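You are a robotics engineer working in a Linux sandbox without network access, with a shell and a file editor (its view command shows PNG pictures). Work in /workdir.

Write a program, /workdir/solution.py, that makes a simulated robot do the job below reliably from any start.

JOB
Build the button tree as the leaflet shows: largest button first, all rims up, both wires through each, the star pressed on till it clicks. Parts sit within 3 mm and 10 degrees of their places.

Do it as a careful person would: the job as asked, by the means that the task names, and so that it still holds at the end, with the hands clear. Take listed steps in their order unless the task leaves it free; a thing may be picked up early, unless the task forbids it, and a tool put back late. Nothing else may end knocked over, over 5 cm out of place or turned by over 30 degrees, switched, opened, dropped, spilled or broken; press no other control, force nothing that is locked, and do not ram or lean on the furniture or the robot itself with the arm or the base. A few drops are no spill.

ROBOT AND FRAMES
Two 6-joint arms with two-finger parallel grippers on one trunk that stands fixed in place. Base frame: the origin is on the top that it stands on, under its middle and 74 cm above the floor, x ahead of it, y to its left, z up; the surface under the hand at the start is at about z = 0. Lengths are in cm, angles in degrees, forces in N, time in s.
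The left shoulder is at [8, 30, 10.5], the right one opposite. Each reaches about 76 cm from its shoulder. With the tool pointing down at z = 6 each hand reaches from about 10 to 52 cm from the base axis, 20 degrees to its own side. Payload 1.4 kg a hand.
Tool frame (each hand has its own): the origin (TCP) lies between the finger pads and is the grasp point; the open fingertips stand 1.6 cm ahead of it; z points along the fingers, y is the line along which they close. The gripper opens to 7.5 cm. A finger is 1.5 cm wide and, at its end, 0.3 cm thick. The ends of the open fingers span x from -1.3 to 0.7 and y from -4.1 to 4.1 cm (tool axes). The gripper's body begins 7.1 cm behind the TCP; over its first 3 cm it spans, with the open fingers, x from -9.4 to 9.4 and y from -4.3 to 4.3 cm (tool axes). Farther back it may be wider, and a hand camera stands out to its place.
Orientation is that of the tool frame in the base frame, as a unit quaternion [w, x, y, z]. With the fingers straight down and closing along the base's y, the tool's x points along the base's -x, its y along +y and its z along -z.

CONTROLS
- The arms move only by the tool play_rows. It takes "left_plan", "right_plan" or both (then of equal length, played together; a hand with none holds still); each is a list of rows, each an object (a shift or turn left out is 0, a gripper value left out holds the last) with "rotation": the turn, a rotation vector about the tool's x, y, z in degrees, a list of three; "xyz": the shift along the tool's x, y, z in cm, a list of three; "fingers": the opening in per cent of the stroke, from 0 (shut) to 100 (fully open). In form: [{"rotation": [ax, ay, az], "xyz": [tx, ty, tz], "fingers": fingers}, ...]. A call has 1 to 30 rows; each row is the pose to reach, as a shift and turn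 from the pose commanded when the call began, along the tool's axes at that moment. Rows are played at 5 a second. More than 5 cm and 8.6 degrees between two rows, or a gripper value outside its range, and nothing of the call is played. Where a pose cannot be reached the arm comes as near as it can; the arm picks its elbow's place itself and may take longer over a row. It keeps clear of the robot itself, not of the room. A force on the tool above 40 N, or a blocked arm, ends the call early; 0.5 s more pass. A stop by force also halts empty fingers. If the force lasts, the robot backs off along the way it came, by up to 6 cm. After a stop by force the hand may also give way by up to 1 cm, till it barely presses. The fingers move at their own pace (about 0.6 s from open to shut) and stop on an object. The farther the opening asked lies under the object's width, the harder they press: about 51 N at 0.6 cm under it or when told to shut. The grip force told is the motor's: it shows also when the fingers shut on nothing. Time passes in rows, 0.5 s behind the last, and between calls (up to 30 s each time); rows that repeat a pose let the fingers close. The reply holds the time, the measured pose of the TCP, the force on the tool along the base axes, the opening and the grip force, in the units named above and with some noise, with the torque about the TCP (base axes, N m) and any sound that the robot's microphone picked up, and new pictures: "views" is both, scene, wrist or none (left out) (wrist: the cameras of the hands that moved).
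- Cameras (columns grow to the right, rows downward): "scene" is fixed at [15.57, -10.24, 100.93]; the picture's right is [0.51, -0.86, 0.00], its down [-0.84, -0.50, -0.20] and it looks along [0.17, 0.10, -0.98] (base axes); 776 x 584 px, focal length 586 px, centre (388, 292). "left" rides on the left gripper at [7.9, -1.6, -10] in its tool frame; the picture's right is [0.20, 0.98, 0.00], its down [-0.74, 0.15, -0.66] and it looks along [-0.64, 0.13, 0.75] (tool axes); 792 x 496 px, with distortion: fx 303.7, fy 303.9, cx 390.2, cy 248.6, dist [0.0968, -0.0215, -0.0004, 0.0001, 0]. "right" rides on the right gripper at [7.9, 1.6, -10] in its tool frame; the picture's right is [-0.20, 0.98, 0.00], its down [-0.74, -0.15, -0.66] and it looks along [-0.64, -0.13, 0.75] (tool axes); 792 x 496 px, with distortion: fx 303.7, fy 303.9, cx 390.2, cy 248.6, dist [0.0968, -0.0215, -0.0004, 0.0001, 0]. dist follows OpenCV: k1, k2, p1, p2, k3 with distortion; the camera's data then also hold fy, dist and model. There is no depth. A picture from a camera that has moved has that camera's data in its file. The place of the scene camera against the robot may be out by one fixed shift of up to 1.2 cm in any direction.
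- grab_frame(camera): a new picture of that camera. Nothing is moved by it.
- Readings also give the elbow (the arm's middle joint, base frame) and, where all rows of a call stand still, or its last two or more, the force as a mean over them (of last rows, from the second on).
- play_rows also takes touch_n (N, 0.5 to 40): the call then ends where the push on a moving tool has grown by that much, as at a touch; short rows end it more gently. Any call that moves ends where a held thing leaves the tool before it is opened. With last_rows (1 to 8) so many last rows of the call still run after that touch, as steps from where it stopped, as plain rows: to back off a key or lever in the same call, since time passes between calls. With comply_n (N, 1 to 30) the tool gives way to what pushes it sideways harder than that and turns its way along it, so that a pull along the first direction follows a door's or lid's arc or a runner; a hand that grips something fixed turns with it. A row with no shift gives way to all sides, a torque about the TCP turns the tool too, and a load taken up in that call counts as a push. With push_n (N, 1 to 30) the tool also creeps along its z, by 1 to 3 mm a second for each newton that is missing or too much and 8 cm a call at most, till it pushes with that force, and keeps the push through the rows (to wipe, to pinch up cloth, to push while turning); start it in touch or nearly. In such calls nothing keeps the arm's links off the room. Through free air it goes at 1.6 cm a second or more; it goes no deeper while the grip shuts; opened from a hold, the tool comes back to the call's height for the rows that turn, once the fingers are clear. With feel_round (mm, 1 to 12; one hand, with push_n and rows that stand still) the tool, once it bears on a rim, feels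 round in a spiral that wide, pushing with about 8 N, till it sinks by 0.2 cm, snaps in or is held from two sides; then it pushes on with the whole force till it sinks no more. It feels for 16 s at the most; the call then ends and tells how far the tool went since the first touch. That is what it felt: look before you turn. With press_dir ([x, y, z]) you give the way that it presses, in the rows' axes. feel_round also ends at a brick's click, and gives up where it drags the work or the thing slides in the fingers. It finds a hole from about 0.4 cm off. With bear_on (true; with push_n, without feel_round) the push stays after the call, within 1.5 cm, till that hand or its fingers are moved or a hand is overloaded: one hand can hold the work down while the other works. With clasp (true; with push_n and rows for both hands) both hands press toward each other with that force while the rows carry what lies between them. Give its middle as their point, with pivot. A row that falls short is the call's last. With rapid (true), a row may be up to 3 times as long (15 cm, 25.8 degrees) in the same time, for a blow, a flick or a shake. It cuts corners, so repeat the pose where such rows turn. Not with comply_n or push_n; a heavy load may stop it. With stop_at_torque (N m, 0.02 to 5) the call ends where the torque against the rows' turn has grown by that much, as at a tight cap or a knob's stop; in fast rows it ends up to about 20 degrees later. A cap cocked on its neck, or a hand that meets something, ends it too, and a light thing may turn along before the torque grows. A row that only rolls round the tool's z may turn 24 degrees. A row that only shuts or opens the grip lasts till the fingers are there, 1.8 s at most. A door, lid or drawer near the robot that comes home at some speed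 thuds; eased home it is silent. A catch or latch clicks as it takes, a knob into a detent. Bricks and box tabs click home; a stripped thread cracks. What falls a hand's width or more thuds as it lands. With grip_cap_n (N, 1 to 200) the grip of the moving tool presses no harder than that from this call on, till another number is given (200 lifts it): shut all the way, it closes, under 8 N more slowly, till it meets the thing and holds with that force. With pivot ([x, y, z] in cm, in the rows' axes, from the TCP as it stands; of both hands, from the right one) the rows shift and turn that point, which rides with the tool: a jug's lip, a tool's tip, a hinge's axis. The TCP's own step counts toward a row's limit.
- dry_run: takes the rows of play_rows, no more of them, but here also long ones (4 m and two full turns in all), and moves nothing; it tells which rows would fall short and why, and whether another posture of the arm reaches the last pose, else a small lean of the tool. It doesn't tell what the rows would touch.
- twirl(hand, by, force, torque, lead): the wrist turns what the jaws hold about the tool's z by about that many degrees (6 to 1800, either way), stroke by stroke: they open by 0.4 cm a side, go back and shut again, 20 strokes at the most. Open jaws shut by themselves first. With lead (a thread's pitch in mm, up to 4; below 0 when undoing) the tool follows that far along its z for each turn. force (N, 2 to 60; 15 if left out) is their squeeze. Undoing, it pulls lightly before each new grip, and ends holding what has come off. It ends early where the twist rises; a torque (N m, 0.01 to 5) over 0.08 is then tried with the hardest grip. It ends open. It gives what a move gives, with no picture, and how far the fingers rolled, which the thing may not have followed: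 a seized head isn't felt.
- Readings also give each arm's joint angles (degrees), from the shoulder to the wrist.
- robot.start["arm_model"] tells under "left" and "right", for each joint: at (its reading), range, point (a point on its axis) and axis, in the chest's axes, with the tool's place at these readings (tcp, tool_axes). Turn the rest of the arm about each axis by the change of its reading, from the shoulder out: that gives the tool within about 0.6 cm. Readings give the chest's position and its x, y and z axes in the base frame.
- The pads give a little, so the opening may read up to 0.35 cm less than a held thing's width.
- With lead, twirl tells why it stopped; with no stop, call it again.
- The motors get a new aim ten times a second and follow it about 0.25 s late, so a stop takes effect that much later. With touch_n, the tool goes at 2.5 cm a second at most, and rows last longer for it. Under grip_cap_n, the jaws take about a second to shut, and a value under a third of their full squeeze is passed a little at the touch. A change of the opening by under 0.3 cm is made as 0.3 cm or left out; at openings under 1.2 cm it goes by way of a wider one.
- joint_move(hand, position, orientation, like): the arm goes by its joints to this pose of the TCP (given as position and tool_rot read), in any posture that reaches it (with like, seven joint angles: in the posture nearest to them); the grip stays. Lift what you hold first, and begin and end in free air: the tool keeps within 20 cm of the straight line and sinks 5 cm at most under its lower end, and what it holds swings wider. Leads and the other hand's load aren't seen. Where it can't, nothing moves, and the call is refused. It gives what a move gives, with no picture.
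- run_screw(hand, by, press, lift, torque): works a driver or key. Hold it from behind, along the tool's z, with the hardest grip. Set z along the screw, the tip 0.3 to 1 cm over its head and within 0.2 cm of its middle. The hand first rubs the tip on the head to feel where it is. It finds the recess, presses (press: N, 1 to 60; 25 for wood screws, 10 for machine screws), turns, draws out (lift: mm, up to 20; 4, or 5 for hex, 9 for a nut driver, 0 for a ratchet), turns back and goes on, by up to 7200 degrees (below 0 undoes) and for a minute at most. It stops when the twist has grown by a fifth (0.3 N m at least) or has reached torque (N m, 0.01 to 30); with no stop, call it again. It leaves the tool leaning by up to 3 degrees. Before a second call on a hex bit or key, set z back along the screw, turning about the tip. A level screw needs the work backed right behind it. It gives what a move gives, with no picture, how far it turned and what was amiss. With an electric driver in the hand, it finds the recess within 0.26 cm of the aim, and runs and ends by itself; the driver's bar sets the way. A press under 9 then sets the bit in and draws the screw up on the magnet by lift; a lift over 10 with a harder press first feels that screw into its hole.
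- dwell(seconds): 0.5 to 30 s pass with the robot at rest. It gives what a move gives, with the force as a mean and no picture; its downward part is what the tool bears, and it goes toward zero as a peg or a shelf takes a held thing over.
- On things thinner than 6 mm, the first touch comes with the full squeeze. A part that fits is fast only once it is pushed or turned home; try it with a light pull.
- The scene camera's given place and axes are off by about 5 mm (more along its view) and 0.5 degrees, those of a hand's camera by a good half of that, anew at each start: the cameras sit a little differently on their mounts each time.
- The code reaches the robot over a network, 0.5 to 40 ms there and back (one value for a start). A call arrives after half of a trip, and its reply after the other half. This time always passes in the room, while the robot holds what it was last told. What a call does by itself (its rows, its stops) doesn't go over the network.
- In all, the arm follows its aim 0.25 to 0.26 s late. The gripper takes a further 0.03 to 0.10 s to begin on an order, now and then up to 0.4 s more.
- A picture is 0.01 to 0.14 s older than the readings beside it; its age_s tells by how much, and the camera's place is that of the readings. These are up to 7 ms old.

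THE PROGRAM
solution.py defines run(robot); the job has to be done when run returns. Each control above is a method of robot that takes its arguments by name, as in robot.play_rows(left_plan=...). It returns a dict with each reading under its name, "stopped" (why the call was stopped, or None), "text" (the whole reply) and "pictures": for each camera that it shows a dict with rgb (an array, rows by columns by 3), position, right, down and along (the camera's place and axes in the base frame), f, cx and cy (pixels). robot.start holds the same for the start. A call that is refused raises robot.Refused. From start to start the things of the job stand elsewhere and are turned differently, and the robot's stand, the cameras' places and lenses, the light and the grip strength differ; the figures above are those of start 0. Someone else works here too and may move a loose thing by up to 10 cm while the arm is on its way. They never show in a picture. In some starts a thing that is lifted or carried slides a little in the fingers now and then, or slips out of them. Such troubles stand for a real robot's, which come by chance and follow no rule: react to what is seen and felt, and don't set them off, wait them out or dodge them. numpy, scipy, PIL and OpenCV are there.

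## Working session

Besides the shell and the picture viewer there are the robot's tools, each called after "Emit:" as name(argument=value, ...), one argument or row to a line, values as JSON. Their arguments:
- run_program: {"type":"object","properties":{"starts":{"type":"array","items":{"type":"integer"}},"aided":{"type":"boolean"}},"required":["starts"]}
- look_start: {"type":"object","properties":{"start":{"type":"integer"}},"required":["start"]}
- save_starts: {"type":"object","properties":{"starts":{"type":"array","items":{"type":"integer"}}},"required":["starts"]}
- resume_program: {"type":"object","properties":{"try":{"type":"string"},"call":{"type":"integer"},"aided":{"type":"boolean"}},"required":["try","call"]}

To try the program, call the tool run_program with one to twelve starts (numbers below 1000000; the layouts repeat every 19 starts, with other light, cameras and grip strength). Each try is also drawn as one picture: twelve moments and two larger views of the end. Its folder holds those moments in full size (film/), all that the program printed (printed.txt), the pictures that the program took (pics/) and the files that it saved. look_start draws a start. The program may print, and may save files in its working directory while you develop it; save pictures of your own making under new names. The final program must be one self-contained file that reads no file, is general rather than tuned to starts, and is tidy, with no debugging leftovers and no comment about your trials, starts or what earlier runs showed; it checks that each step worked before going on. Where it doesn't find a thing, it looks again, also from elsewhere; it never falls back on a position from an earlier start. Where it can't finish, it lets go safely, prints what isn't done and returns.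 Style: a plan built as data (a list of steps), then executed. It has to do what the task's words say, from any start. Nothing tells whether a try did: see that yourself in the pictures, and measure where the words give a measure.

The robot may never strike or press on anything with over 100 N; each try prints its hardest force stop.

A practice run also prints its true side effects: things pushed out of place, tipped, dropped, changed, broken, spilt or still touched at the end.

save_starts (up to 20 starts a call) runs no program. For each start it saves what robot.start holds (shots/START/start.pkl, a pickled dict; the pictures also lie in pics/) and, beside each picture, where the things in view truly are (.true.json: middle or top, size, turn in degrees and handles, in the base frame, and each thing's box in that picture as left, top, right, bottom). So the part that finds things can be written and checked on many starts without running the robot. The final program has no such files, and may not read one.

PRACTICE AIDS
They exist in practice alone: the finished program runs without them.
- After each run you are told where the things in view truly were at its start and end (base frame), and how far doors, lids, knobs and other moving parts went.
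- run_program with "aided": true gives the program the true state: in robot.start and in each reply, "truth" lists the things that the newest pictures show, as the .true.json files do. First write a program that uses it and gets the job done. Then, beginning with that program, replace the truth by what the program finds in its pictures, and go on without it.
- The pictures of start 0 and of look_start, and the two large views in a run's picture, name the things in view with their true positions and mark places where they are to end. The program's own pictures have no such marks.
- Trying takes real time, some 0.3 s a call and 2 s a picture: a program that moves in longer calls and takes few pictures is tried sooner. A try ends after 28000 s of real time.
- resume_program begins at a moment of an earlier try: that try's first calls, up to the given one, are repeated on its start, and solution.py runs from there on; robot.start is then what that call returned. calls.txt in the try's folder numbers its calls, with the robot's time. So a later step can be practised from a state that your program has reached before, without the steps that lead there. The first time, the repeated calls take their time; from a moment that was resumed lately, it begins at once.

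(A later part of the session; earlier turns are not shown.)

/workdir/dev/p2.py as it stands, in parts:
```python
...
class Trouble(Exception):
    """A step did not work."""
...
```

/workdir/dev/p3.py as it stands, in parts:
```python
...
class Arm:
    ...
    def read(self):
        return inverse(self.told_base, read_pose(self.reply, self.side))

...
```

```bash
cd /workdir/dev; cat p4.py
```

```text
# ------------------------------------------------------- looking for things

# Places on the table that the hands' cameras look at, for the left arm; the right arm's are mirrored.
SURVEY = [(28, 0), (20, 18), (40, 22), (22, -4), (42, 0), (32, 6)]
SEARCH = [(10, 8), (30, 0), (47, 5), (30, 20), (47, 28), (14, 20), (32, 40), (15, 45), (0, 16)]


class Lookout(Bench):
    """Keeps track of where the things are."""

    def __init__(self, robot):
        super().__init__(robot)
        self.stand_views = []

    def view_of(self, arm, spot, earlier=(), height=0.0):
        """A picture of a place on the table, from a posture unlike the earlier ones, or None."""
        self.park(self.other(arm))
        points = np.r_[spot[:2], 0] + np.array([[7, 0, 0], [-7, 0, 0], [0, 7, 0], [0, -7, 0], [0, 0, height]])
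        options = self.viewpoints(arm, points, (24, 40), (30, 70), 4.5)
        if not len(options):
            return None
        earlier = [view.q for view in earlier if view.arm is arm]
        merit = length(options[:, None] - earlier).min(1) if earlier else -length(options - arm.q)
        self.go(arm, options[merit.argmax()], STROKE)
        return arm.look()

    def notice(self, view):
        """Takes over the places of the things in a view, unless they are known from a nearer one."""
        self.notice_stand(view)
        seen = {part: twin for part in self.lying() if (twin := spot(view, part))}
        for part, twin in seen.items():
            # A button of the wrong size fits only above or below the table.
            if any(length(rival.centre - twin.centre) < 2 and abs(rival.lift) < abs(twin.lift) for rival in seen.values()):
                continue
            if part.pose is not None and length(part.centre - twin.centre) < 1 and twin.distance > max(part.distance, 22):
                continue
            for rival in self.lying():
                if rival.pose is not None and length(rival.centre - twin.centre) < 2:
                    rival.pose = None
            if isinstance(part, Button):
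                face_holes(view, twin)
            part.pose, part.distance = shift(-Z * twin.lift) @ twin.pose, twin.distance
            if twin.distance < 35:
                self.depth = max(self.depth, part.centre[0])

    def notice_stand(self, view):
        twin = spot(view, self.stand)
        if twin:
            if self.stand.pose is None or length(twin.centre - self.stand.centre) > 1.5:
                self.stand.pose, self.stand_views = shift(twin.centre * [1, 1, 0]), []
            if len(self.stand_views) < 12:
                self.stand_views.append(view)
            self.depth = max(self.depth, twin.centre[0])

    def survey(self):
        """Looks over the table with both hands, learns the arms' errors and finds the things."""
        views = []
        for _ in range(2):
            for arm in self.arms:
                for x, y in SURVEY:
                    views += filter(None, [self.view_of(arm, (x, y * np.sign(arm.base[1])), views)])
                learn_mount(arm, [view for view in views if view.arm is arm])
            shared, tally = learn_offsets(views, self.stand, self.loose[:-1])
            agreeing = (share(tally) > 0.45).sum(1)
            if all(sum(n > 1 for n, view in zip(agreeing, views) if view.arm is arm) >= 4 for arm in self.arms):
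                break
        else:
            raise Trouble("the cameras' views do not agree")
        self.depth = max([self.depth] + [thing.centre[0] for thing in shared])
        for view in views:
            self.notice(view)

    def search(self, thing):
        """Looks about for a thing whose place is not known, first round where it was last."""
        spots = [(arm, np.array([x, y * np.sign(arm.base[1]), 0])) for arm in self.arms for x, y in SEARCH]
        if thing.lost_at is not None:
            near = thing.lost_at * [1, 1, 0]
            arms = sorted(self.arms, key=lambda arm: abs(length(near - arm.base) - 32))
            spots = [(arm, near) for arm in arms] + sorted(spots, key=lambda spot: length(spot[1] - near))
        views = []
        for arm, middle in spots * 2:
            if thing.pose is None and not arm.load and (view := self.view_of(arm, middle, views)):
                views.append(view)
                self.notice(view)
        if thing.pose is None:
            raise Trouble(f"the {thing.name} is not to be seen")

    def pin_stand(self):
        """Finds the stand and the line of its wires, which takes views from several sides."""
        stand = self.stand
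        self.search(stand)
        for arm in [arm for arm in self.arms for _ in range(2) if not arm.load] * 3:
            if len(self.stand_views) < 4 and (view := self.view_of(arm, stand.centre, self.stand_views, WIRE_TOP)):
                self.notice_stand(view)
        views = self.stand_views
        if len(views) < 2:
            raise stand.lost()
        fit(views, {stand: [1, 1, 0, 0, 0, 0]}, reaches=(8, 5, 3), play=0.2)
        face_wires(views, stand)
        fit(views, {stand: [1, 1, 0, 0, 0, 3]}, reaches=(3, 2), play=0.1)


# ---------------------------------------------------------------- planning

Grasp = namedtuple("Grasp", "cost arm tool hold")
HOVER = 4.5  # how far from a part a hand stops to look
ABOVE = 4.0  # how far over the wires a part is brought


def opening(part, hold):
    return min(part.span(hold) + 1.8, STROKE)


def raised(pose, *heights):
    """The pose(s) at several heights, along a new last axis."""
    return shift(np.outer(heights, Z)) @ pose[..., None, :, :]


def strain(spare, room):
    """The cost of a posture with so many degrees to spare and so much room."""
    cost = (7 / np.maximum(spare, 0.1)) ** 2 + (1.2 / np.maximum(room - 1, 0.1)) ** 2
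    return np.where((spare > 2.5) & (room > 1.5), cost, np.inf)


class Planner(Lookout):
    """Chooses hands, grasps and postures."""

    def __init__(self, robot):
        super().__init__(robot)
        self.failed = []  # tool poses with which a part could not be taken

    def effort(self, arm, tools, width, wanted, without):
        """The cost of each column of tool poses; infinite if it is out of reach, too tight or not wanted."""
        q, other = inverse(arm.base, tools), self.other(arm)
        spare, room = arm.slack(q).min(1), np.zeros(len(q))
        wanted = wanted & (spare > 2.5)
        if wanted.any():
            room[wanted] = self.clearance(arm, q[wanted], width, [other.balls(other.rest)], without, 1.0).min(1)
        return strain(spare, room)

    def table_effort(self, arm, part, tools, hold, wanted=True):
        return self.effort(arm, raised(tools, 0, HOVER), opening(part, hold), wanted, [part])

    def seats(self):
        return self.stand.pose @ shift(Z * self.stand.top) @ turn(Z, [0, 180])

    def column(self, tools):
        """The tool pose(s) at the seat, at the wires' ends and over them."""
        rise = WIRE_TOP - self.stand.top
        return raised(tools, 0, rise, rise + ABOVE)

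    def tree_effort(self, arm, part, holds, wanted=True):
        """The cost of threading with each hold, for the two ways round in which the part fits."""
        return np.array([self.effort(arm, self.column(seat @ inv(holds)), opening(part, holds[0]), wanted, [part, self.stand])
                         for seat in self.seats()])

    def onward_effort(self, arm, part, holds, wanted=True):
        """The cost of getting a held part to the tree: at once, or by way of the other hand."""
        if from_above(holds).all():
            return self.tree_effort(arm, part, holds, wanted).min(0)
        next_holds, costs = part.top_holds()
        return np.full(len(holds), (costs + self.tree_effort(self.other(arm), part, next_holds).min(0)).min())

    def best_grasp(self, part, pose, near=None):
        """The cheapest grasp for a part that lies at pose; one that leads no further costs 30 more."""
        tools, holds, costs = part.at(pose).grasps()
        for tool in self.failed:
            costs = costs + 6 * (length(place(tools) - place(tool)) < 3) * (length(rotvec(inv(tool) @ tools)) < 20)
        grasps = []
        for arm in self.arms:
            total = costs + self.table_effort(arm, part, tools, holds[0], costs < np.inf)
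            total += np.minimum(self.onward_effort(arm, part, holds, total < np.inf), 30)
            if near:
                total += 3 * (arm is not near.arm) + np.minimum(length(rotvec(inv(near.tool) @ tools)) / 10, 2)
            grasps.append(Grasp(total.min(), arm, tools[total.argmin()], holds[total.argmin()]))
        return min(grasps, key=lambda grasp: grasp.cost)

    def resting_place(self, arm):
        """A free place on the table where the held part can be put down and taken up again in a better way."""
        part = arm.load
        spots = RNG.uniform([12, -34, 0], [self.depth - 2, 34, 0], (3000, 3))
        for x, y, radius, top in FIXED_POSTS + self.posts():
            spots = spots[length(spots[:, :2] - [x, y]) > radius + part.radius + min(2 + top / 2, 7)]
        rest = np.eye(4) if from_above(arm.hold) else shift(-part.at(arm.found).centre * [1, 1, 0]) @ arm.found
        poses = shift(spots[:400]) @ turn(Z, RNG.uniform(0, 360, len(spots[:400]))) @ rest
        costs = self.table_effort(arm, part, poses @ inv(arm.hold), arm.hold) + length(place(poses) - place(arm.pose)) / 20
        options = RNG.permutation(np.flatnonzero(costs < np.inf))[:25]
        if not len(options):
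            raise Trouble(f"there is no place to put the {part.name} down")
        return poses[min(options, key=lambda k: costs[k] + self.best_grasp(part, poses[k]).cost)]

    def meeting(self, giver, count=40000):
        """The giver's tool pose and the other hand's grasp for passing a part from hand to hand."""
        part, taker = giver.load, self.other(giver)
        holds, costs = part.top_holds()
        costs = costs + np.minimum(self.tree_effort(taker, part, holds).min(0), 30)
        pick = RNG.integers(len(holds), size=count)
        poses = shift(RNG.uniform([14, -22, 10], [self.depth, 22, 28], (count, 3)))
        poses[:, :3, :3] = Rotation.random(count, RNG).as_matrix()
        steps = shift(np.outer([0, -HOVER - 1], Z))
        giving, taking = (inverse(arm.base, (poses @ inv(hold))[:, None] @ steps)
                          for arm, hold in ((giver, giver.hold), (taker, holds[pick])))
        spare = np.minimum(giver.slack(giving), taker.slack(taking)).min(1)
        good = np.flatnonzero(spare > 8)[:1500]
        giving, taking, poses, pick = giving[good], taking[good], poses[good], pick[good]
        widths = opening(part, giver.hold), opening(part, holds[0])
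        room = np.minimum(self.clearance(giver, giving, widths[0], []), self.clearance(taker, taking, widths[1], [])).min(1)
        apart = np.minimum(gap(giver.balls(giving[:, 0], None, 0.01), taker.balls(taking[:, 0], widths[1])),
                           gap(giver.balls(giving[:, 0], widths[0], 0.01), taker.balls(taking[:, 0], part.span(holds[0]))))
        aside = length(place(poses)[:, :2] - self.stand.centre[:2])
        total = (costs[pick] + strain(spare[good] / 2, room - 1.5) + strain(90, 1.3 + 2 * apart)
                 + place(poses)[:, 2] / 10 + np.maximum(14 - aside, 0) / 3)
        if not (total < np.inf).any():
            raise Trouble(f"the hands cannot pass the {part.name} to each other")
        best = total.argmin()
        self.dbg = total[best], spare[good][best], room[best], apart[best], len(good), (total < np.inf).sum()
        return giving[best, 0], Grasp(total[best], taker, poses[best] @ inv(holds[pick[best]]), holds[pick[best]])

    def watch_post(self, arm, column):
        """Joint angles from which the other hand sees the wires' ends and the held part from the side."""
        part, watcher, tips = arm.load, self.other(arm), self.stand.centre + Z * WIRE_TOP
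        points = tips + np.array([[0, 0, 5], [0, 0, -7], [3, 0, 0], [-3, 0, 0], [0, 3, 0], [0, -3, 0]])
        others = [arm.balls(q, opening(part, arm.hold)) for q in inverse(arm.base, column)]
        options = self.viewpoints(watcher, points, (18, 48), (-5, 40), 3.5, others=others)
        if not len(options):
            raise Trouble(f"the {watcher.side} hand cannot watch the wires")
        eyes = place(forward(watcher.base, options) @ watcher.mount)
        along = unit((tips - place(column[1] @ arm.mount)) * [1, 1, 0])
        across = length(np.cross(unit(eyes - tips), along))
        cost = length(eyes - tips) / np.maximum(across, 0.1) ** 2 + 0.5 * np.abs(eyes[:, 2] - WIRE_TOP - 4)
        edge = part.solids[0].corners[:, 0].max() * along
        shown = tips + np.array([edge + Z * 0.4, -edge + Z * 0.4, 0.6 * along - Z * 0.3, -0.6 * along - Z * 0.3, -Z])
        fingers = hand_things(column[1], part.span(arm.hold))
        return options[min(np.argsort(cost)[:60], key=lambda k: cost[k] - 8 * in_sight(eyes[k], shown, fingers, 0.2).sum())]


# ----------------------------------------------------------------- the job

LENIENCE = 0.4
GUESSES = (0, 0.15, -0.15, 0.3, -0.3)  # after a miss, the holes are sought along the hand's line of sight


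class Builder(Planner):
    """Takes, passes, threads and presses the parts."""

    def __init__(self, robot):
        super().__init__(robot)
        self.offered = None  # the part that has last been over the wires

    def holder(self):
        return next((arm for arm in self.arms if arm.load), None)

    def close_in(self, grasp, part, back, around=()):
        """Brings the open fingers round a part, against the direction back, and shuts them."""
        arm, tool = grasp.arm, grasp.tool
        arm.way_out = place(tool) + back * HOVER
        for distance, reach in ((1.8, 16), (0, 10)):
            view, before = arm.look(), part.centre
            if share(fit([view], {part: [0.4, 0.4, 0.4, 0, 0, 0]}, around, (reach, 6, 3, 2))) < 0.35:
                raise Trouble(f"the {part.name} is not before the fingers")
            tool = shift(part.centre - before) @ tool
            spin = rotvec(tool @ inv(arm.pose)) * bool(distance)
            arm.move(place(tool) + back * distance - place(arm.pose), spin, speed=2.5, trim=(1, 1, 0.5), within=0.08)
        arm.grip(0)
        arm.load, arm.hold, arm.found = part, grasp.hold, part.pose
        if not arm.holds():
            arm.load = None
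            arm.grip(opening(part, grasp.hold))
            raise Trouble(f"the fingers do not shut squarely on the {part.name}")

    def take(self, part):
        """Picks a part off the table."""
        grasp = None
        for _ in range(5):
            self.search(part)
            grasp = self.best_grasp(part, part.pose, grasp)
            if grasp.cost == np.inf:
                raise part.lost("lies where no hand can take it")
            arm, hover = grasp.arm, shift(Z * HOVER) @ grasp.tool
            off = inv(hover) @ arm.pose
            if part.distance < 22 and length(place(off)) < 1.5 and length(rotvec(off)) < 8:
                break
            self.park(self.other(arm))
            self.failed.append(grasp.tool)
            self.go(arm, inverse(arm.base, hover), opening(part, grasp.hold))
            self.failed.pop()
            part.lost()
            self.notice(arm.look())
            self.pin_stand()
        else:
            raise Trouble(f"the {part.name} does not stay in sight")
        self.failed.append(grasp.tool)
        part.distance = np.inf
        self.close_in(grasp, part, Z)
        self.failed.pop()
        arm.leave()

    def feel_load(self, arm, view, around=()):
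        """Measures how the part sits in the fingers; returns whether it shows there."""
        part = arm.load
        part.pose = view.tool @ arm.hold
        seen = share(fit([view], {part: part.held_doubt}, around, (20, 10, 5, 3)))[0, 0]
        if isinstance(part, Button):
            face_holes(view, part)
            seen = share(fit([view], {part: part.held_doubt}, around, (3, 2)))[0, 0]
        self.seen = seen
        if seen > 0.35:
            arm.hold = inv(view.tool) @ part.pose
        return seen > 0.35

    def put_aside(self, arm, drop=0.05):
        """Puts the held part down on a free place."""
        part, goal = arm.load, self.resting_place(arm)
        tool = shift(Z * drop) @ goal @ inv(arm.hold)
        self.go(arm, inverse(arm.base, shift(Z * HOVER) @ tool))
        arm.way_out = place(arm.pose)
        arm.move_to(shift(Z * 1.5) @ tool, within=0.1)
        arm.move(place(tool) - place(arm.pose), speed=2, trim=(1, 1, 0.3), within=0.1)
        arm.load, part.pose, part.distance = None, goal, np.inf
        arm.grip(opening(part, arm.hold))
        arm.leave()

    def hand_over(self, giver):
        """Passes the held part to the other hand, which takes it from above."""
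        part = giver.load
        giving, (cost, taker, tool, hold) = self.meeting(giver)
        self.park(taker)
        self.go(giver, giving)
        if not self.feel_load(giver, giver.look()):
            raise Trouble(f"the {part.name} has shifted in the fingers")
        tool = part.pose @ inv(hold)
        self.go(taker, inverse(taker.base, tool @ shift(-Z * (HOVER + 1))), opening(part, hold))
        self.close_in(Grasp(cost, taker, tool, hold), part, -tool[:3, 2], giver.things())
        giver.load, giver.way_out, taker.way_out = None, place(giver.pose @ shift(-Z * (HOVER + 1))), None
        giver.grip(opening(part, giver.hold))
        giver.leave()

    def fetch(self, part):
        """Gets the part into a hand, in a hold with which it can be threaded."""
        for _ in range(10):
            self.pin_stand()
            arm = self.holder()
            if arm is None:
                self.take(part)
            elif not self.feel_load(arm, arm.look()):
                self.put_aside(arm, 0.5)
            elif self.onward_effort(arm, part, arm.hold[None])[0] == np.inf:
                self.put_aside(arm)
            elif not from_above(arm.hold):
                self.hand_over(arm)
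            else:
                return
        raise Trouble(f"no hand gets a good hold on the {part.name}")

    def find_stand(self, view, reaches, around=()):
        """Makes sure that the stand shows where it is expected, and brings its place up to date."""
        view.lenience = LENIENCE
        if share(fit([view], {self.stand: [0.5, 0.5, 0, 0, 0, 0]}, around, reaches, 0.2)) < 0.4:
            raise self.stand.lost()

    def approach(self, part):
        """Sets the free hand to watch, and brings the held part over the wires."""
        arm = self.holder()
        watcher, seat = self.other(arm), self.seats()[self.tree_effort(arm, part, arm.hold[None]).argmin()]
        column = self.column(seat @ inv(arm.hold))
        post = self.watch_post(arm, column)
        self.go(watcher, post, STROKE)
        self.find_stand(watcher.look(), (16, 8, 4, 2), arm.things())
        self.go(arm, inverse(arm.base, column[2]))
        self.go(watcher, post, STROKE)
        self.offered, arm.way_out = part, place(column[2])
        arm.move_to(shift(Z * 2) @ column[1], within=0.1)

    def measure(self, arm, earlier=()):
        """The held part's way to the wires' ends as a shift and a turn, and both hands' views that tell it."""
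        part, stand, hands = arm.load, self.stand, arm.things()
        own, side = views = arm.look(), self.other(arm).look()
        for view, before in zip(views, earlier):
            view.play = before.play
        if not self.feel_load(arm, own, [stand]):
            raise Trouble(f"the {part.name} has shifted in the fingers")
        reaches = (6, 3) if earlier else (16, 8, 4)
        self.find_stand(side, reaches, [part, *hands])
        fit([own], {stand: np.zeros(6)}, [part], (12, 6, 3), 0.3)
        part.pose = own.tool @ arm.hold
        tally = fit(views, {part: part.held_doubt, stand: [0.3, 0.3, 0, 0, 0, 2]}, hands, reaches + (2,), 0.2)
        self.debug = own, side, tally
        if share(tally.sum(0)).min() < 0.4:
            raise Trouble(f"the {part.name} and the wires do not show clearly")
        arm.hold = inv(own.tool) @ part.pose
        goal = min(self.seats(), key=lambda seat: length(rotvec(seat @ inv(part.pose))))
        return stand.centre + Z * WIRE_TOP - place(part.pose), rotvec(goal @ inv(part.pose)), views

    def shift_load(self, arm, step, spin=np.zeros(3), **how):
        arm.move(step, spin, place(arm.pose @ arm.hold), **how)

    def line_up(self, arm, guess, views):
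        """Steers the holes to just over the wires' ends; returns the way that is left and the last views."""
        for tries in range(12):
            way, spin, views = self.measure(arm, views)
            self.trace(arm, way, spin)
            way = way + guess * unit((self.stand.centre - place(views[0].pose)) * [1, 1, 0])
            gap, aside, askew = -way[2], length(way[:2]), length(spin)
            if gap < 0.6 and (askew > 4 + tries / 3 or aside > 0.4 or gap < 0.05):
                self.shift_load(arm, Z * (1.1 - gap), within=1)
            elif gap < 0.5 and aside < 0.06 + tries / 200:
                return way, views
            else:
                height = 0.9 if gap > 1.4 or askew > 4 + tries / 3 else 0.3 if gap > 0.5 else max(gap - 0.05, 0.2)
                self.shift_load(arm, way + Z * height, spin * (gap > 0.6 and askew > 1.5), speed=1.5, trim=(1, 1, 0.5), within=0.03)
        raise Trouble(f"the {arm.load.name} does not come to rest over the wires")

    def thread(self, part):
        """Lines the part up and lowers it gently till the wires are in its holes; backs off where they are not."""
        arm, views = self.holder(), ()
        for guess in GUESSES:
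            way, views = self.line_up(arm, guess, views)
            tips, unloaded = place(arm.pose @ arm.hold) + way, arm.force[2]
            for _ in range(6):
                way = tips - place(arm.pose @ arm.hold)
                self.shift_load(arm, np.r_[way[:2], -0.22], trim=(1, 1, 0), within=0.1)
                self.trace(arm)
                if arm.force[2] > max(unloaded, 0) + 4.5 or (arm.pose @ arm.hold)[2, 3] < tips[2] - 0.45:
                    break
            way, spin, views = self.measure(arm, views)
            self.trace(arm, way, spin)
            if way[2] > 0.33 and length(way[:2]) < 0.3:
                self.sunk = way[2]
                return
            self.shift_load(arm, Z * (way[2] + 1), within=1)
        raise Trouble(f"the {part.name} does not go onto the wires")

    def lower(self, part):
        """Slides the threaded part straight down to just over its seat."""
        arm = self.holder()
        start, depth = place(arm.pose @ arm.hold), WIRE_TOP - self.sunk - self.stand.top - 0.12
        for down in np.linspace(0, depth, int(depth / 1.2) + 2)[1:]:
            self.shift_load(arm, start - Z * down - place(arm.pose @ arm.hold), speed=2, trim=(1, 1, 0), within=0.06)
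        self.trace(arm)

    def press(self, part):
        """Presses the star down, harder and harder, till it clicks."""
        arm = self.holder()
        point, aim = place(arm.pose @ arm.hold), arm.aim
        for _ in range(30):
            if self.clicked() or arm.force[2] > 33:
                break
            arm.push(-2.5 * Z, point)
            arm.settle(arm.hold, point, (1, 1, 0), 0.06)
            self.trace(arm)
        arm.play(sweep(arm.aim, aim, 1.0))
        if not self.clicked():
            raise Trouble("the star does not click")

    def clicked(self):
        return any("snap" in sound or "click" in sound for arm in self.arms for sound in arm.heard)

    def let_go(self, part):
        """Opens the fingers round a part on the tree and lifts the hand clear."""
        arm = self.holder()
        arm.load, part.pose = None, self.seats()[0]
        arm.grip(opening(part, arm.hold))
        arm.leave()

    def is_seated(self, part, views):
        """Whether the part shows on its seat."""
        seat = self.seats()[0]
        twin, hands = part.at(seat), [thing for arm in self.arms for thing in arm.things()]
        for view in views:
            view.lenience = LENIENCE / 2
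            fit([view], {self.stand: np.zeros(6)}, [twin, *hands], (16, 8, 4, 2), 0.3)
        tally = fit(views, {twin: [0.05, 0.05, 0.15, 1, 1, 0], self.stand: [0.2, 0.2, 0, 0, 0, 0]}, hands, (4, 3, 2), 0.2)
        self.debug = views, twin, tally
        return share(tally.sum(0)).min() > 0.45 and abs(twin.pose[2, 3] - seat[2, 3]) < 0.25

    def check(self, part):
        if not self.is_seated(part, [arm.look() for arm in self.arms]):
            raise part.lost("is not on its seat")
        self.count(part)

    def count(self, part):
        self.loose.remove(part)
        self.stand.stack(part)
        self.stand_views = self.stand_views[:4]

    def recover(self):
        """After a failed step: finds out what the hands still hold, and gets them out of tight places."""
        for arm in self.arms:
            part = arm.load
            if part:
                part.pose = arm.pose @ arm.hold
                off = place(part.pose) - Z * WIRE_TOP - (self.stand.lost_at if self.stand.pose is None else self.stand.centre)
                if not arm.holds() or (length(off[:2]) < 0.5 and off[2] < -0.4):
                    arm.load = None
                    part.lost()
                    arm.grip(opening(part, arm.hold))
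            arm.leave()
        part, self.offered = self.offered, None
        if part in self.lying():
            self.pin_stand()
            views = [self.view_of(arm, self.stand.centre, (), self.stand.height + 4) for arm in self.arms]
            for arm in self.arms:
                self.park(arm)
            if self.is_seated(part, list(filter(None, views))):
                self.count(part)

    def give_up(self):
        """Puts down what is held and moves the hands clear, as far as that can be done."""
        for action in (self.recover, lambda: self.holder() and self.put_aside(self.holder(), 0.3), self.clear):
            with suppress(Trouble, self.robot.Refused):
                action()

    def clear(self):
        for arm in self.arms:
            self.park(arm)

    def trace(self, *a):
        pass


Step = namedtuple("Step", "title part actions")
TRIES = 6


def make_plan(builder):
    *buttons, star = builder.loose
    onto_wires = [builder.fetch, builder.approach, builder.thread, builder.lower]
    release = [builder.let_go, builder.check]
    return ([Step("look over the table", None, [builder.survey])]
            + [Step(f"thread the {button.name}", button, onto_wires + release) for button in buttons]
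            + [Step("press the star on", star, onto_wires + [builder.press] + release),
               Step("move the hands clear", None, [builder.clear])])


def carry_out(builder, step):
    """Runs a step's actions in order, and starts them again after a trouble; returns whether the step is done."""
    for attempt in range(TRIES):
        try:
            if attempt:
                builder.recover()
            if step.part is None or step.part in builder.loose:
                for action in step.actions:
                    action(*filter(None, [step.part]))
            return True
        except (Trouble, builder.robot.Refused) as trouble:
            print(f"{step.title}: {trouble}")
    return False


def run(robot):
    builder = Builder(robot)
    plan = make_plan(builder)
    for number, step in enumerate(plan):
        if not carry_out(builder, step):
            builder.give_up()
            print("Not done: " + "; ".join(step.title for step in plan[number:]))
            return
    print("The button tree is built.")
```

```bash
cd /workdir/dev; for f in hook.py h2.py t7.py ds.py rp.py fake.py lay.py build.sh a4.py; do echo "### $f"; cat $f; done
```

```text
### hook.py

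# ======== dev hooks
import pickle, time
np.set_printoptions(precision=2,suppress=True,linewidth=170)
_f=None
def say(*a):
    global _f
    if _f is None: _f=open('say.txt','w')
    print(*a,file=_f,flush=True)
class Tap:
    def __init__(s,robot):
        s.r=robot; s.start=robot.start; s.Refused=robot.Refused; s.truth={}; s.n=0
        s.f=None if hasattr(robot,'replaying') and robot.replaying is True else open('replay.pkl','wb'); s.rec('start',{},robot.start)
    def rec(s,name,k,o):
        for t in o.get('truth') or []: s.truth[t['size'][0] if t['name']=='coat button' else t['name']]=t
        if s.f: pickle.dump((name,k,dict(o,**(dict(state=export(s.b),truths=dict(s.truth)) if name=='grab_frame' else {}))),s.f); s.f.flush()
        if 't' in o: s.t=o['t']
        return o
    def __getattr__(s,name):
        def f(**k):
            s.n+=1; return s.rec(name,k,getattr(s.r,name)(**k))
        return f
def pkey(p): return p and (p.across if isinstance(p,Button) else 'tree '+p.name)
def export(b):
    import inspect
    return dict(tag=[f.function for f in inspect.stack(0)[2:9] if f.function not in ('g','f','look','rec','<lambda>')],depth=b.depth,stand=b.stand.pose,top=b.stand.top,
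        loose={pkey(p):(p.pose,p.distance) for p in b.loose},
        arms={a.side:dict(errors=a.errors,mount=a.mount,hold=a.hold,load=pkey(a.load),aim=a.aim,reply={k:v for k,v in a.reply.items() if k not in('pictures','truth')}) for a in b.arms})
### h2.py

import traceback, functools
TAP=None
def key(p): return p.across if isinstance(p,Button) else 'tree '+p.name
def tr(p):
    t=TAP.truth.get(key(p))
    return t and (np.array(t['centre']),t['yaw'],t['tilt'])
def logged(cls,name,after=None):
    f=getattr(cls,name)
    @functools.wraps(f)
    def g(s,*a,**k):
        c=time.process_time(); n=TAP.n
        try: r=f(s,*a,**k)
        except Trouble as e:
            say(f'[{TAP.t:.0f}s #{TAP.n}] {name} TROUBLE {e}'); raise
        x=''
        if after:
            try: x=after(s,r,*a,**k)
            except Exception as e: x='hookerr '+repr(e)
        if x is not None: say(f'[{TAP.t:.0f}s #{n}-{TAP.n} cpu{time.process_time()-c:.1f}] {name}',x)
        return r
    setattr(cls,name,g)
def err(p):
    t=tr(p)
    if p.pose is None: return f'{p.name}: none'
    if not t: return f'{p.name}: {p.centre}'
    return f'{p.name}: e{(p.centre-t[0])[:2]} z{p.pose[2,3]:.2f} yaw e{wrap(bearing(p.pose[:3,0])-t[1],180):.0f}'
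def a_survey(s,r): return '\n  '.join([f'depth {s.depth:.1f}']+[f'{a.side} {a.errors}' for a in s.arms]+[err(p) for p in [s.stand]+s.loose])
def a_route(s,r,part,near=None):
    return f'{part.name} {r.arm.side} cost {r.cost:.1f} goal {place(r.goal)} tilt {np.degrees(np.arccos(-r.tool[2,2])):.0f} q {inverse(r.arm.base,r.tool).round()} {err(part)}'
def a_take(s,r,part,*a): 
    arm=s.holder(); return f'{part.name} w {arm.width} hold {place(arm.hold)} tilt {np.degrees(np.arccos(min(1,(arm.pose@arm.hold)[2,2]))):.1f} truth {tr(part)}'
def a_trace(s,arm,way=None,spin=None):
    p=arm.load; t,st=tr(p),tr(s.stand); f=np.array(arm.reply[arm.side+'_wrist_force'])
    x=f'true way {(st[0]-t[0])[:2]} z {t[0][2]} yaw {wrap(st[1]-t[1],180):.0f} tilt {t[2]}' if t and st else ''
    if way is not None: x=f'way {way} spin {spin.round(1)} sh {share(s.debug[2]).ravel()} '+x
    say(f'   #{TAP.n}',x,'F',f,arm.heard[-1])
Builder.trace=a_trace
logged(Builder,'survey',a_survey); logged(Builder,'route',a_route); logged(Builder,'take',a_take)
logged(Builder,'pin_stand',lambda s,r:err(s.stand)+f' n{len(s.stand_views)}')
for nm in ('approach','thread','lower','press','let_go','set_down','watch_post'): logged(Builder,nm)
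logged(Builder,'is_seated',lambda s,r,v,p:f'{r} z {s.debug[1].pose[2,3]:.2f} {share(s.debug[2]).ravel()} truth {tr(p)}')
_i0=Builder.__init__
def _i(s,robot): TAP.b=s; _i0(s,robot)
Builder.__init__=_i
_run=run
def run(robot):
    global TAP
    TAP=Tap(robot)
    try: _run(TAP)
    except Exception as e:
        say(traceback.format_exc()); print('EXC',repr(e)[:100])
    say('end t',TAP.t,'calls',TAP.n,'cpu',time.process_time())
### t7.py
# planner feasibility on true layouts
from dv import *
def bench(s):
    st=pickle.load(open(f'/workdir/shots/{s}/start.pkl','rb')); b=Builder(types.SimpleNamespace(start=st)); T=layout(s)
    t=T['tree stand']; b.stand.pose=shift([*t['centre'][:2],0])@turn(Z,t['yaw'])
    for p in b.loose:
        t=T.get(2*p.radius if isinstance(p,Button) else 'tree star')
        if t is None: continue
        p.pose=turn(Z,t['yaw'])@p.rests[0]; p.pose=shift((np.array(t['centre'])-p.centre)*[1,1,0])@p.pose
        b.depth=max(b.depth,t['centre'][0])
    b.depth=max(b.depth,b.stand.centre[0])
    for a in b.arms: setq(a,a.rest)
    return b
def setq(a,q,w=7.5):
    T=forward(a.told_base,q); a.reply=dict(a.reply); a.reply[a.side+'_position']=place(T); a.reply[a.side+'_tool_rot']=np.roll(Rotation.from_matrix(T[:3,:3]).as_quat(),1); a.aim=q; a.reply[a.side+'_width']=w
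def mv(b,a,q,w):
    ok=b.find_way(a,q) is not None; setq(a,q,w); return '' if ok else '#'
def plan(b,p):
    x=''; a=None
    try:
        for _ in range(8):
            if a is None:
                g=b.best_grasp(p,p.pose); a=g.arm; x+=f'{a.side[0]}{g.cost:.0f}'
                if g.cost==np.inf: raise Trouble('no grasp')
                x+=mv(b,a,inverse(a.base,shift(Z*HOVER)@g.tool),p.span(g.hold)); a.load,a.hold,a.found=p,g.hold,p.pose
            elif b.onward_effort(a,p,a.hold[None])[0]==np.inf:
                p.pose=b.resting_place(a); x+='>'+mv(b,a,inverse(a.base,shift(Z*HOVER)@p.pose@inv(a.hold)),a.width); a.load=None; setq(a,a.rest); a=None
            elif not from_above(a.hold):
                q,g=b.meeting(a); x+='H(%.0f,%.0f,%.1f,%.1f,%d,%d)'%b.dbg; x+=mv(b,a,q,a.width); t=g.arm; setq(t,t.rest,opening(p,g.hold)); x+=mv(b,t,inverse(t.base,g.tool@shift(-Z*5.5)),p.span(g.hold))
                a.load=None; setq(a,a.rest); a=t; a.load,a.hold=p,g.hold
            else: break
        col=b.column(b.seats()[b.tree_effort(a,p,a.hold[None]).argmin()]@inv(a.hold)); q=b.watch_post(a,col); w=b.other(a); e=place(forward(w.base,q)@w.mount)-b.stand.centre-Z*WIRE_TOP
        x+=f'/{length(e):.0f},{abs(wrap(bearing(e)-bearing(place(col[0]@a.mount)-b.stand.centre))):.0f}'+mv(b,w,q,7.5)+mv(b,a,inverse(a.base,col[2]),a.width)
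    except Trouble as e: x+='!'+str(e)[:19]
    for a in b.arms: a.load=None; setq(a,a.rest)
    return x
def do(s):
    b=bench(s); o=[]; t0=time.time()
    for p in list(b.loose):
        o.append('?' if p.pose is None else plan(b,p)); b.loose.remove(p); b.stand.stack(p)
    return ' '.join([str(s),*o,f'{time.time()-t0:.0f}s'])
if __name__=='__main__':
    import multiprocessing as mp
    print('\n'.join(mp.Pool(2).map(do,range(19),1)))
### ds.py
# snapshots with the present code: from ds import *
from dv import *
from rp import log
import rp,glob,os
class Stub:
    def __init__(s,L): s.L=L; s.start=L[0][2]; s.n=0
    def grab_frame(s,camera):
        while s.L[s.n][0]!='grab_frame' or s.L[s.n][1]['camera']!=camera: s.n+=1
        s.n+=1; return s.L[s.n-1][2]
def key(p): return p.across if isinstance(p,Button) else 'tree '+p.name
def shots(L,*tags): return [n for n,e in enumerate(L) if 'state' in e[2] and tuple(e[2]['state']['tag'][:len(tags)])==tags]
def step(b,n):
    b.robot.n=n; S=b.robot.L[n][2]['state']
    for a in b.arms: a.reply=S['arms'][a.side]['reply']; a.aim=S['arms'][a.side]['aim']
def restore(L,n):
    b=Builder(Stub(L)); S=L[n][2]['state']; step(b,n); b.depth=S['depth']; b.stand.pose=S['stand']; P={key(p):p for p in b.loose}
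    for k,p in P.items():
        if k in S['loose']: p.pose,p.distance=S['loose'][k]
        else:
            b.loose.remove(p)
            if p.round: b.stand.stack(p)
    for a in b.arms:
        A=S['arms'][a.side]; a.set_errors(A['errors']); a.mount,a.hold,a.load=A['mount'],A['hold'],P.get(A['load'])
    return b
def truth(L,n,p):
    t=L[n][2]['truths'].get(key(p)); return t and (np.array(t['centre']),t['yaw'],t['tilt'])
def runs(*pats): return [os.path.basename(r) for p in pats for r in sorted(glob.glob('/workdir/runs/'+p))]
M=types.SimpleNamespace(apply=apply,edges=edges)
def show(*a,**k): return rp.draw(M,*a,**k)
### rp.py
# offline replay: from rp import *; m,b=replay('014_start0',upto)  (code of that run, or cur=True for the present code)
import pickle,sys,os,types,numpy as np,cv2,glob
np.set_printoptions(precision=2,suppress=True,linewidth=190)
class Stop(BaseException): pass
def log(run):
    f=open(f'/workdir/runs/{run}/replay.pkl','rb'); L=[]
    try:
        while True: L.append(pickle.load(f))
    except EOFError: return L
class Replay:
    replaying=True
    class Refused(Exception): pass
    def __init__(s,run,upto): s.L=log(run); s.start=s.L[0][2]; s.n=0; s.upto=min(upto,len(s.L)-1)
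    def next(s,name):
        if s.n>=s.upto: raise Stop
        s.n+=1
        if s.L[s.n][0]!=name: print('diverged at',s.n); raise Stop
        return s.L[s.n][2]
    def __getattr__(s,name): return lambda **k:s.next(name)
def module(f):
    m=types.ModuleType('sol'); sys.modules['sol']=m; exec(compile(open(f).read(),f,'exec'),m.__dict__); return m
def replay(run,upto=99999,cur=False,patch=None):
    m=module('/workdir/solution.py' if cur else f'/workdir/runs/{run}/solution.py'); d=f'/tmp/rp{os.getpid()}'; os.makedirs(d,exist_ok=True); os.chdir(d)
    keep=[]; i0=m.Builder.__init__
    def init(s,*a): keep.append(s); i0(s,*a)
    m.Builder.__init__=init; m.VIEWS={}; l0=m.Arm.look
    def look(s):
        v=l0(s); m.VIEWS[m.TAP.n]=v; return v
    m.Arm.look=look
    if patch: patch(m)
    try: m.run(Replay(run,upto))
    except Stop: pass
    return m,keep[0]
def draw(m,view,things,around=(),size=600,box=None,reach=3,fresh=True):
    px=np.vstack([view.pixels(m.apply(t.pose,s.corners)) for t in things for s in t.solids])
    if box is None: box=np.r_[px.min(0)-12,px.max(0)+12]
    l,t,r,b=np.clip(np.array(box).astype(int),0,[780,484,792,496]); sc=size/max(r-l,b-t,1)
    im=np.clip(255*(view.image[t:max(b,t+5),l:max(r,l+5)]/200)**.8,0,255).astype(np.uint8); im=cv2.resize(im,None,fx=sc,fy=sc,interpolation=cv2.INTER_CUBIC)
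    f=lambda p:tuple(np.round((p-[l,t]+.5)*sc-.5).astype(int).tolist())
    for th in things:
        for P,M,N,W in (m.edges(view,th,[*things,*around,*view.own_hand()],reach) if fresh else view.matches[th]).values():
            for p,q,w in zip(view.pixels(m.apply(th.pose,P)),M,W):
                cv2.circle(im,f(p),1,(0,255,255),-1)
                if w>.3: cv2.circle(im,f(q),1,(255,0,255),-1)
    return im
def sheet(ims,cols,name='/tmp/m.png'):
    h=max(i.shape[0] for i in ims); w=max(i.shape[1] for i in ims); M=np.zeros((h*(-(-len(ims)//cols)),w*cols,3),np.uint8)
    for k,i in enumerate(ims): M[k//cols*h:k//cols*h+i.shape[0],k%cols*w:k%cols*w+i.shape[1]]=i
    cv2.imwrite(name,M[...,::-1])
### fake.py
# kinematic stand-in for the robot, to catch coding errors before a real run
import pickle,sys,os,importlib.util,numpy as np
from lay import layout
def load(f='/workdir/solution.py'):
    sp=importlib.util.spec_from_file_location('sol',f); m=importlib.util.module_from_spec(sp); sp.loader.exec_module(m); return m
class Fake:
    Refused=RuntimeError
    def __init__(s,m,n):
        s.m=m; s.start=pickle.load(open(f'/workdir/shots/{n}/start.pkl','rb')); s.start['truth']=list(layout(n).values()); s.o=dict(s.start); s.T={h:m.read_pose(s.o,h) for h in m.BASES}; s.rows=0
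    def play_rows(s,**k):
        m=s.m
        for h in m.BASES:
            if h+'_plan' in k:
                T0=s.T[h]; prev=np.eye(4); assert len(k[h+'_plan'])<=30
                for r in k[h+'_plan']:
                    S=m.shift(r['xyz'])@m.turn(np.array(r['rotation'])); d=m.inv(prev)@S; prev=S; s.rows+=1
                    assert m.length(m.place(d))<5 and m.length(m.rotvec(d))<8.6
                    if 'fingers' in r: s.o[h+'_width']=r['fingers']*.075
                T=s.T[h]=T0@S; s.o=dict(s.o); s.o[h+'_position']=T[:3,3]; s.o[h+'_tool_rot']=np.roll(m.Rotation.from_matrix(T[:3,:3]).as_quat(),1); s.o['t']=s.rows/5
        return s.o
    def grab_frame(s,camera): return s.start
if __name__=='__main__':
    m=load(); os.chdir('/tmp')
    for n in sys.argv[1:]: m.run(Fake(m,int(n)))
    print(open('say.txt').read())
### lay.py
import json,glob,numpy as np
def layout(s):
    T={}
    for f in glob.glob(f'/workdir/shots/{s%19}/pics/*.true.json'):
        for t in json.load(open(f))['things']:
            k=t['size'][0] if t['name']=='coat button' else t['name'] if 'tree' in t['name'] else (t['name'],round(t['centre'][1]))
            T[k]=t
    return T
if __name__=='__main__':
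  for s in range(19):
    T=layout(s); parts={k:t for k,t in T.items() if not isinstance(k,tuple)}
    far=max(t['centre'][0] for t in parts.values()); o=[]
    for k,t in T.items():
        if isinstance(k,tuple):
            a=np.radians(t['yaw']); fx=t['centre'][0]-abs(np.cos(a))*t['size'][0]/2-abs(np.sin(a))*t['size'][1]/2
            o.append(f"{k[0][:5]}@{k[1]}:{fx-far:.1f}")
    st=T['tree stand']; sr=T.get('tree star')
    print(s,len(parts),'far',far,'stand',st['centre'][:2],st['yaw'],'star',sr and (sr['centre'][:2],sr['yaw']),*o)
### build.sh
#!/bin/sh
cd /workdir/dev; cat p1.py p2.py p3.py p4.py hook.py h2.py > ../solution.py; python3 -m py_compile ../solution.py && python3 -m pyflakes ../solution.py 2>/dev/null
### a4.py
# servo accuracy on recorded thread episodes
from ds import *
import dv
def episodes(L):
    ns=shots(L,'measure'); E=[]
    for n in ns[::2]:
        S=L[n][2]['state']; k=[a['load'] for a in S['arms'].values() if a['load']][0]
        if not E or E[-1][0]!=k or n-E[-1][1][-1]>25: E.append((k,[]))
        E[-1][1].append(n)
    return E
def do(run):
    L=log(run); out=[]
    for k,ns in episodes(L):
        b=restore(L,ns[0]); arm=b.holder(); p=arm.load; V=()
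        for n in ns[:8]:
            step(b,n)
            try: way,spin,V=b.measure(arm,V)
            except Trouble as e: out.append((run,n,k,str(e))); continue
            t,st=truth(L,n,p),truth(L,n,b.stand); c=place(p.pose@shift(Z*(.4 if p.round else 2.2)))
            e=(b.stand.centre-c)[:2]-(st[0]-t[0])[:2]; u=unit((c-place(V[0].pose))[:2])
            hv=(p.pose@turn(Z,-p.dbg[1]))[:2,:2]@p.dbg[0]
            out.append((run,n,k,np.r_[e@u,e@[-u[1],u[0]],c[2]-t[0][2],wrap(bearing(p.pose[:3,0])-t[1],180),wrap(bearing(b.stand.pose[:3,0])-st[1],180),np.degrees(np.arccos(p.pose[2,2]))-t[2],share(b.debug[2]).ravel(),b.dark,hv@u,hv@[-u[1],u[0]]]))
    return out
if __name__=='__main__':
    import multiprocessing as mp
    R=sum(mp.Pool(2).map(do,runs(*sys.argv[1:])),[]); pickle.dump(R,open('/tmp/a4.pkl','wb'))
    A=np.array([r[3] for r in R if not isinstance(r[3],str)])
    print(len(A),'depth side z yawP yawS tilt | own part,stand side part,stand | dark holeoff'); print('mean',A.mean(0)); print('sd  ',A.std(0)); print('min ',A.min(0)); print('max ',A.max(0))
    for r in [r for r in R if isinstance(r[3],str) or max(abs(r[3][:2]))>.13 or abs(r[3][3]-r[3][4])>4.5 or abs(r[3][2])>.25][:14]: print(*r)
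```

```bash
cd /workdir/dev; export OMP_NUM_THREADS=1; python3 - <<'E'
import re
s=open('t7.py').read()
s=s.replace("""            else: break
""","""            else: break
        else: raise Trouble('loop')
""")
open('t7.py','w').write(s)
E
cat dv.py | head -30; time python3 t7.py
```

```text
# offline helpers: from dv import *
import sys,pickle,time,types
src=''.join(open(f'/workdir/dev/{f}.py').read() for f in ('p1','p2','p3','p4') if __import__('os').path.exists(f'/workdir/dev/{f}.py'))
open('/tmp/cur.py','w').write(src); exec(compile(src,'/tmp/cur.py','exec'))
from lay import layout
np.set_printoptions(precision=2,suppress=True,linewidth=190)
def calset(s,run='011'):
    st,out,T=pickle.load(open(f'/workdir/runs/{run}_start{s}/cal.pkl','rb'))
    b=Bench(types.SimpleNamespace(start=st)); A={a.side:a for a in b.arms}
    V=[View(o['pictures'][side],A[side]) for side,o,rep in out if side in A]
    return b,V,layout(s),T
def draw(view,things,around=(),sc=4,box=None,reach=3,size=None):
    px=np.vstack([view.pixels(apply(t.pose,s.corners)) for t in things for s in t.solids])
    if box is None: box=np.r_[px.min(0)-12,px.max(0)+12]
    l,t,r,b=np.clip(np.array(box).astype(int),0,[780,484,792,496] if view.arm else 9999)
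    if size: sc=size/max(r-l,b-t,1)
    im=np.clip(255*(view.image[t:max(b,t+5),l:max(r,l+5)]/200)**.8,0,255).astype(np.uint8); im=cv2.resize(im,None,fx=sc,fy=sc,interpolation=cv2.INTER_CUBIC)
    f=lambda p:tuple(np.round((p-[l,t]+.5)*sc-.5).astype(int).tolist())
    for th in things:
        for P,M,N,W in edges(view,th,[*things,*around,*view.own_hand()],reach).values():
            for p,m,w in zip(view.pixels(apply(th.pose,P)),M,W):
                cv2.circle(im,f(p),1,(0,255,255),-1)
                if w>.3: cv2.circle(im,f(m),1,(255,0,255),-1)
    return im
def sheet(ims,cols,name='/tmp/m.png'):
    h=max(i.shape[0] for i in ims); w=max(i.shape[1] for i in ims); M=np.zeros((h*(-(-len(ims)//cols)),w*cols,3),np.uint8)
    for k,i in enumerate(ims): M[k//cols*h:k//cols*h+i.shape[0],k%cols*w:k%cols*w+i.shape[1]]=i
    cv2.imwrite(name,M[...,::-1])

def kinds(): return {**{d:Button(d,c) for d,c in BUTTONS.items()},'tree star':Star(),'tree stand':Stand()}
0 r1/25,99 l1/23,101 l2/22,101 r1/22,102 l1/21,104 r1/23,100 l1/22,94 r4H(3,30,4.8,0.6,219,137)/21,98 5s
1 r1/23,86 l1/24,90 l1/23,80 l1/23,100 l1/22,93 r1/22,84 r2/22,88 r1H(3,23,6.0,0.6,236,141)/21,95 6s
2 r1/23,96 l1/26,97# l1/23,82 l1/24,84## l1/22,89 r2/21,86 l1/22,87 r6H(4,12,4.4,1.3,20,9)/21,104## 9s
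3 r2/24,109 l1/25,111 l2/23,119 l1/21,132 l1/28,115 l1/27,116 l1/27,106 r31>r31>r31>r31>!loop 7s
4 r2/24,86 l1/24,79 l1/25,83 l1/23,74# ? l1/22,92# l1/22,91 l2H(4,23,4.0,0.9,90,37)/20,88 6s
5 l1/24,100# l1/23,97 l1/21,77 l1/22,99# r4/23,79# r2/23,95 l1/22,84 r3H(4,35,6.7,0.6,261,170)/21,83## 9s
6 l1/24,101## l1/25,101 l1/25,93 l1/23,86# l1/23,84 l2/23,84 l1/22,95 r1H(3,38,4.3,0.6,245,129)/23,86 7s
7 r1/25,93 l1/24,100 l1/24,76 l1/25,89# l34>l1/23,92 r2/23,89 l2/21,112 r1H(3,16,5.9,1.0,85,32)/22,82# 9s
8 r1/25,89 r1/26,90## r2/23,90## r1/23,94 r2/23,83## r1/23,83# r2/21,88# l8H(4,14,4.9,1.3,31,15)/21,81## 9s
9 r2/23,95 l1/23,76 l1/23,95 l1/23,83## l1/22,100 l1/22,75# r3/22,87 l3H(3,38,6.7,0.7,189,112)/22,98 7s
10 l2/23,99 l1/24,98 l1/23,93 l1/23,91# l1/23,84 l2/22,113 l2/21,116 r2H(4,25,7.0,0.6,257,145)/22,87# 7s
11 r1/23,96 l1/23,97## l1/22,95 l2/25,67 l1/22,78 l1/22,79# l1/22,94# linf!no grasp 6s
12 r1/25,95 l1/26,99 l1/24,108 l2/24,93# l1/24,99 l1/23,102 l2/22,108 l34>r2H(4,16,6.8,1.0,81,27)/21,82 5s
13 r2/22,91 l1/24,103 l1/22,100 l1/22,84# l1/22,88 l1/22,98## l2/23,81 r6H(4,18,4.5,0.8,169,99)/21,87 8s
14 l1/23,96 l1/23,94 l1/22,86 l1/21,78# l1/23,102 r1/22,94 l5/22,96# r1H(3,31,4.9,0.6,245,122)/21,95# 8s
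15 r2/26,128 l1/19,134 l1/32,109 l1/23,87# l1/24,102 r1/24,104 l1/28,98 r1H(4,15,4.6,0.9,96,48)/23,100 5s
16 r2/23,94 l1/23,104 l2/25,82 l1/22,81## l1/22,97 l1/23,100# l1/23,81# r1H(4,21,5.8,0.9,90,52)/23,92 8s
17 l1/24,81# l1/24,102 l2/23,97 l1/21,76 l1/24,92 l1/21,101# l1/23,80 r1H(4,30,6.6,0.9,76,31)/22,78## 8s
18 ? l1/21,86 l2/24,104 l1/23,83# r1/22,99## l1/23,82# l2/22,88 r1H(3,35,6.5,0.6,256,110)/21,94 6s
real	1m9.216s
user	1m59.416s
sys	0m13.107s
```

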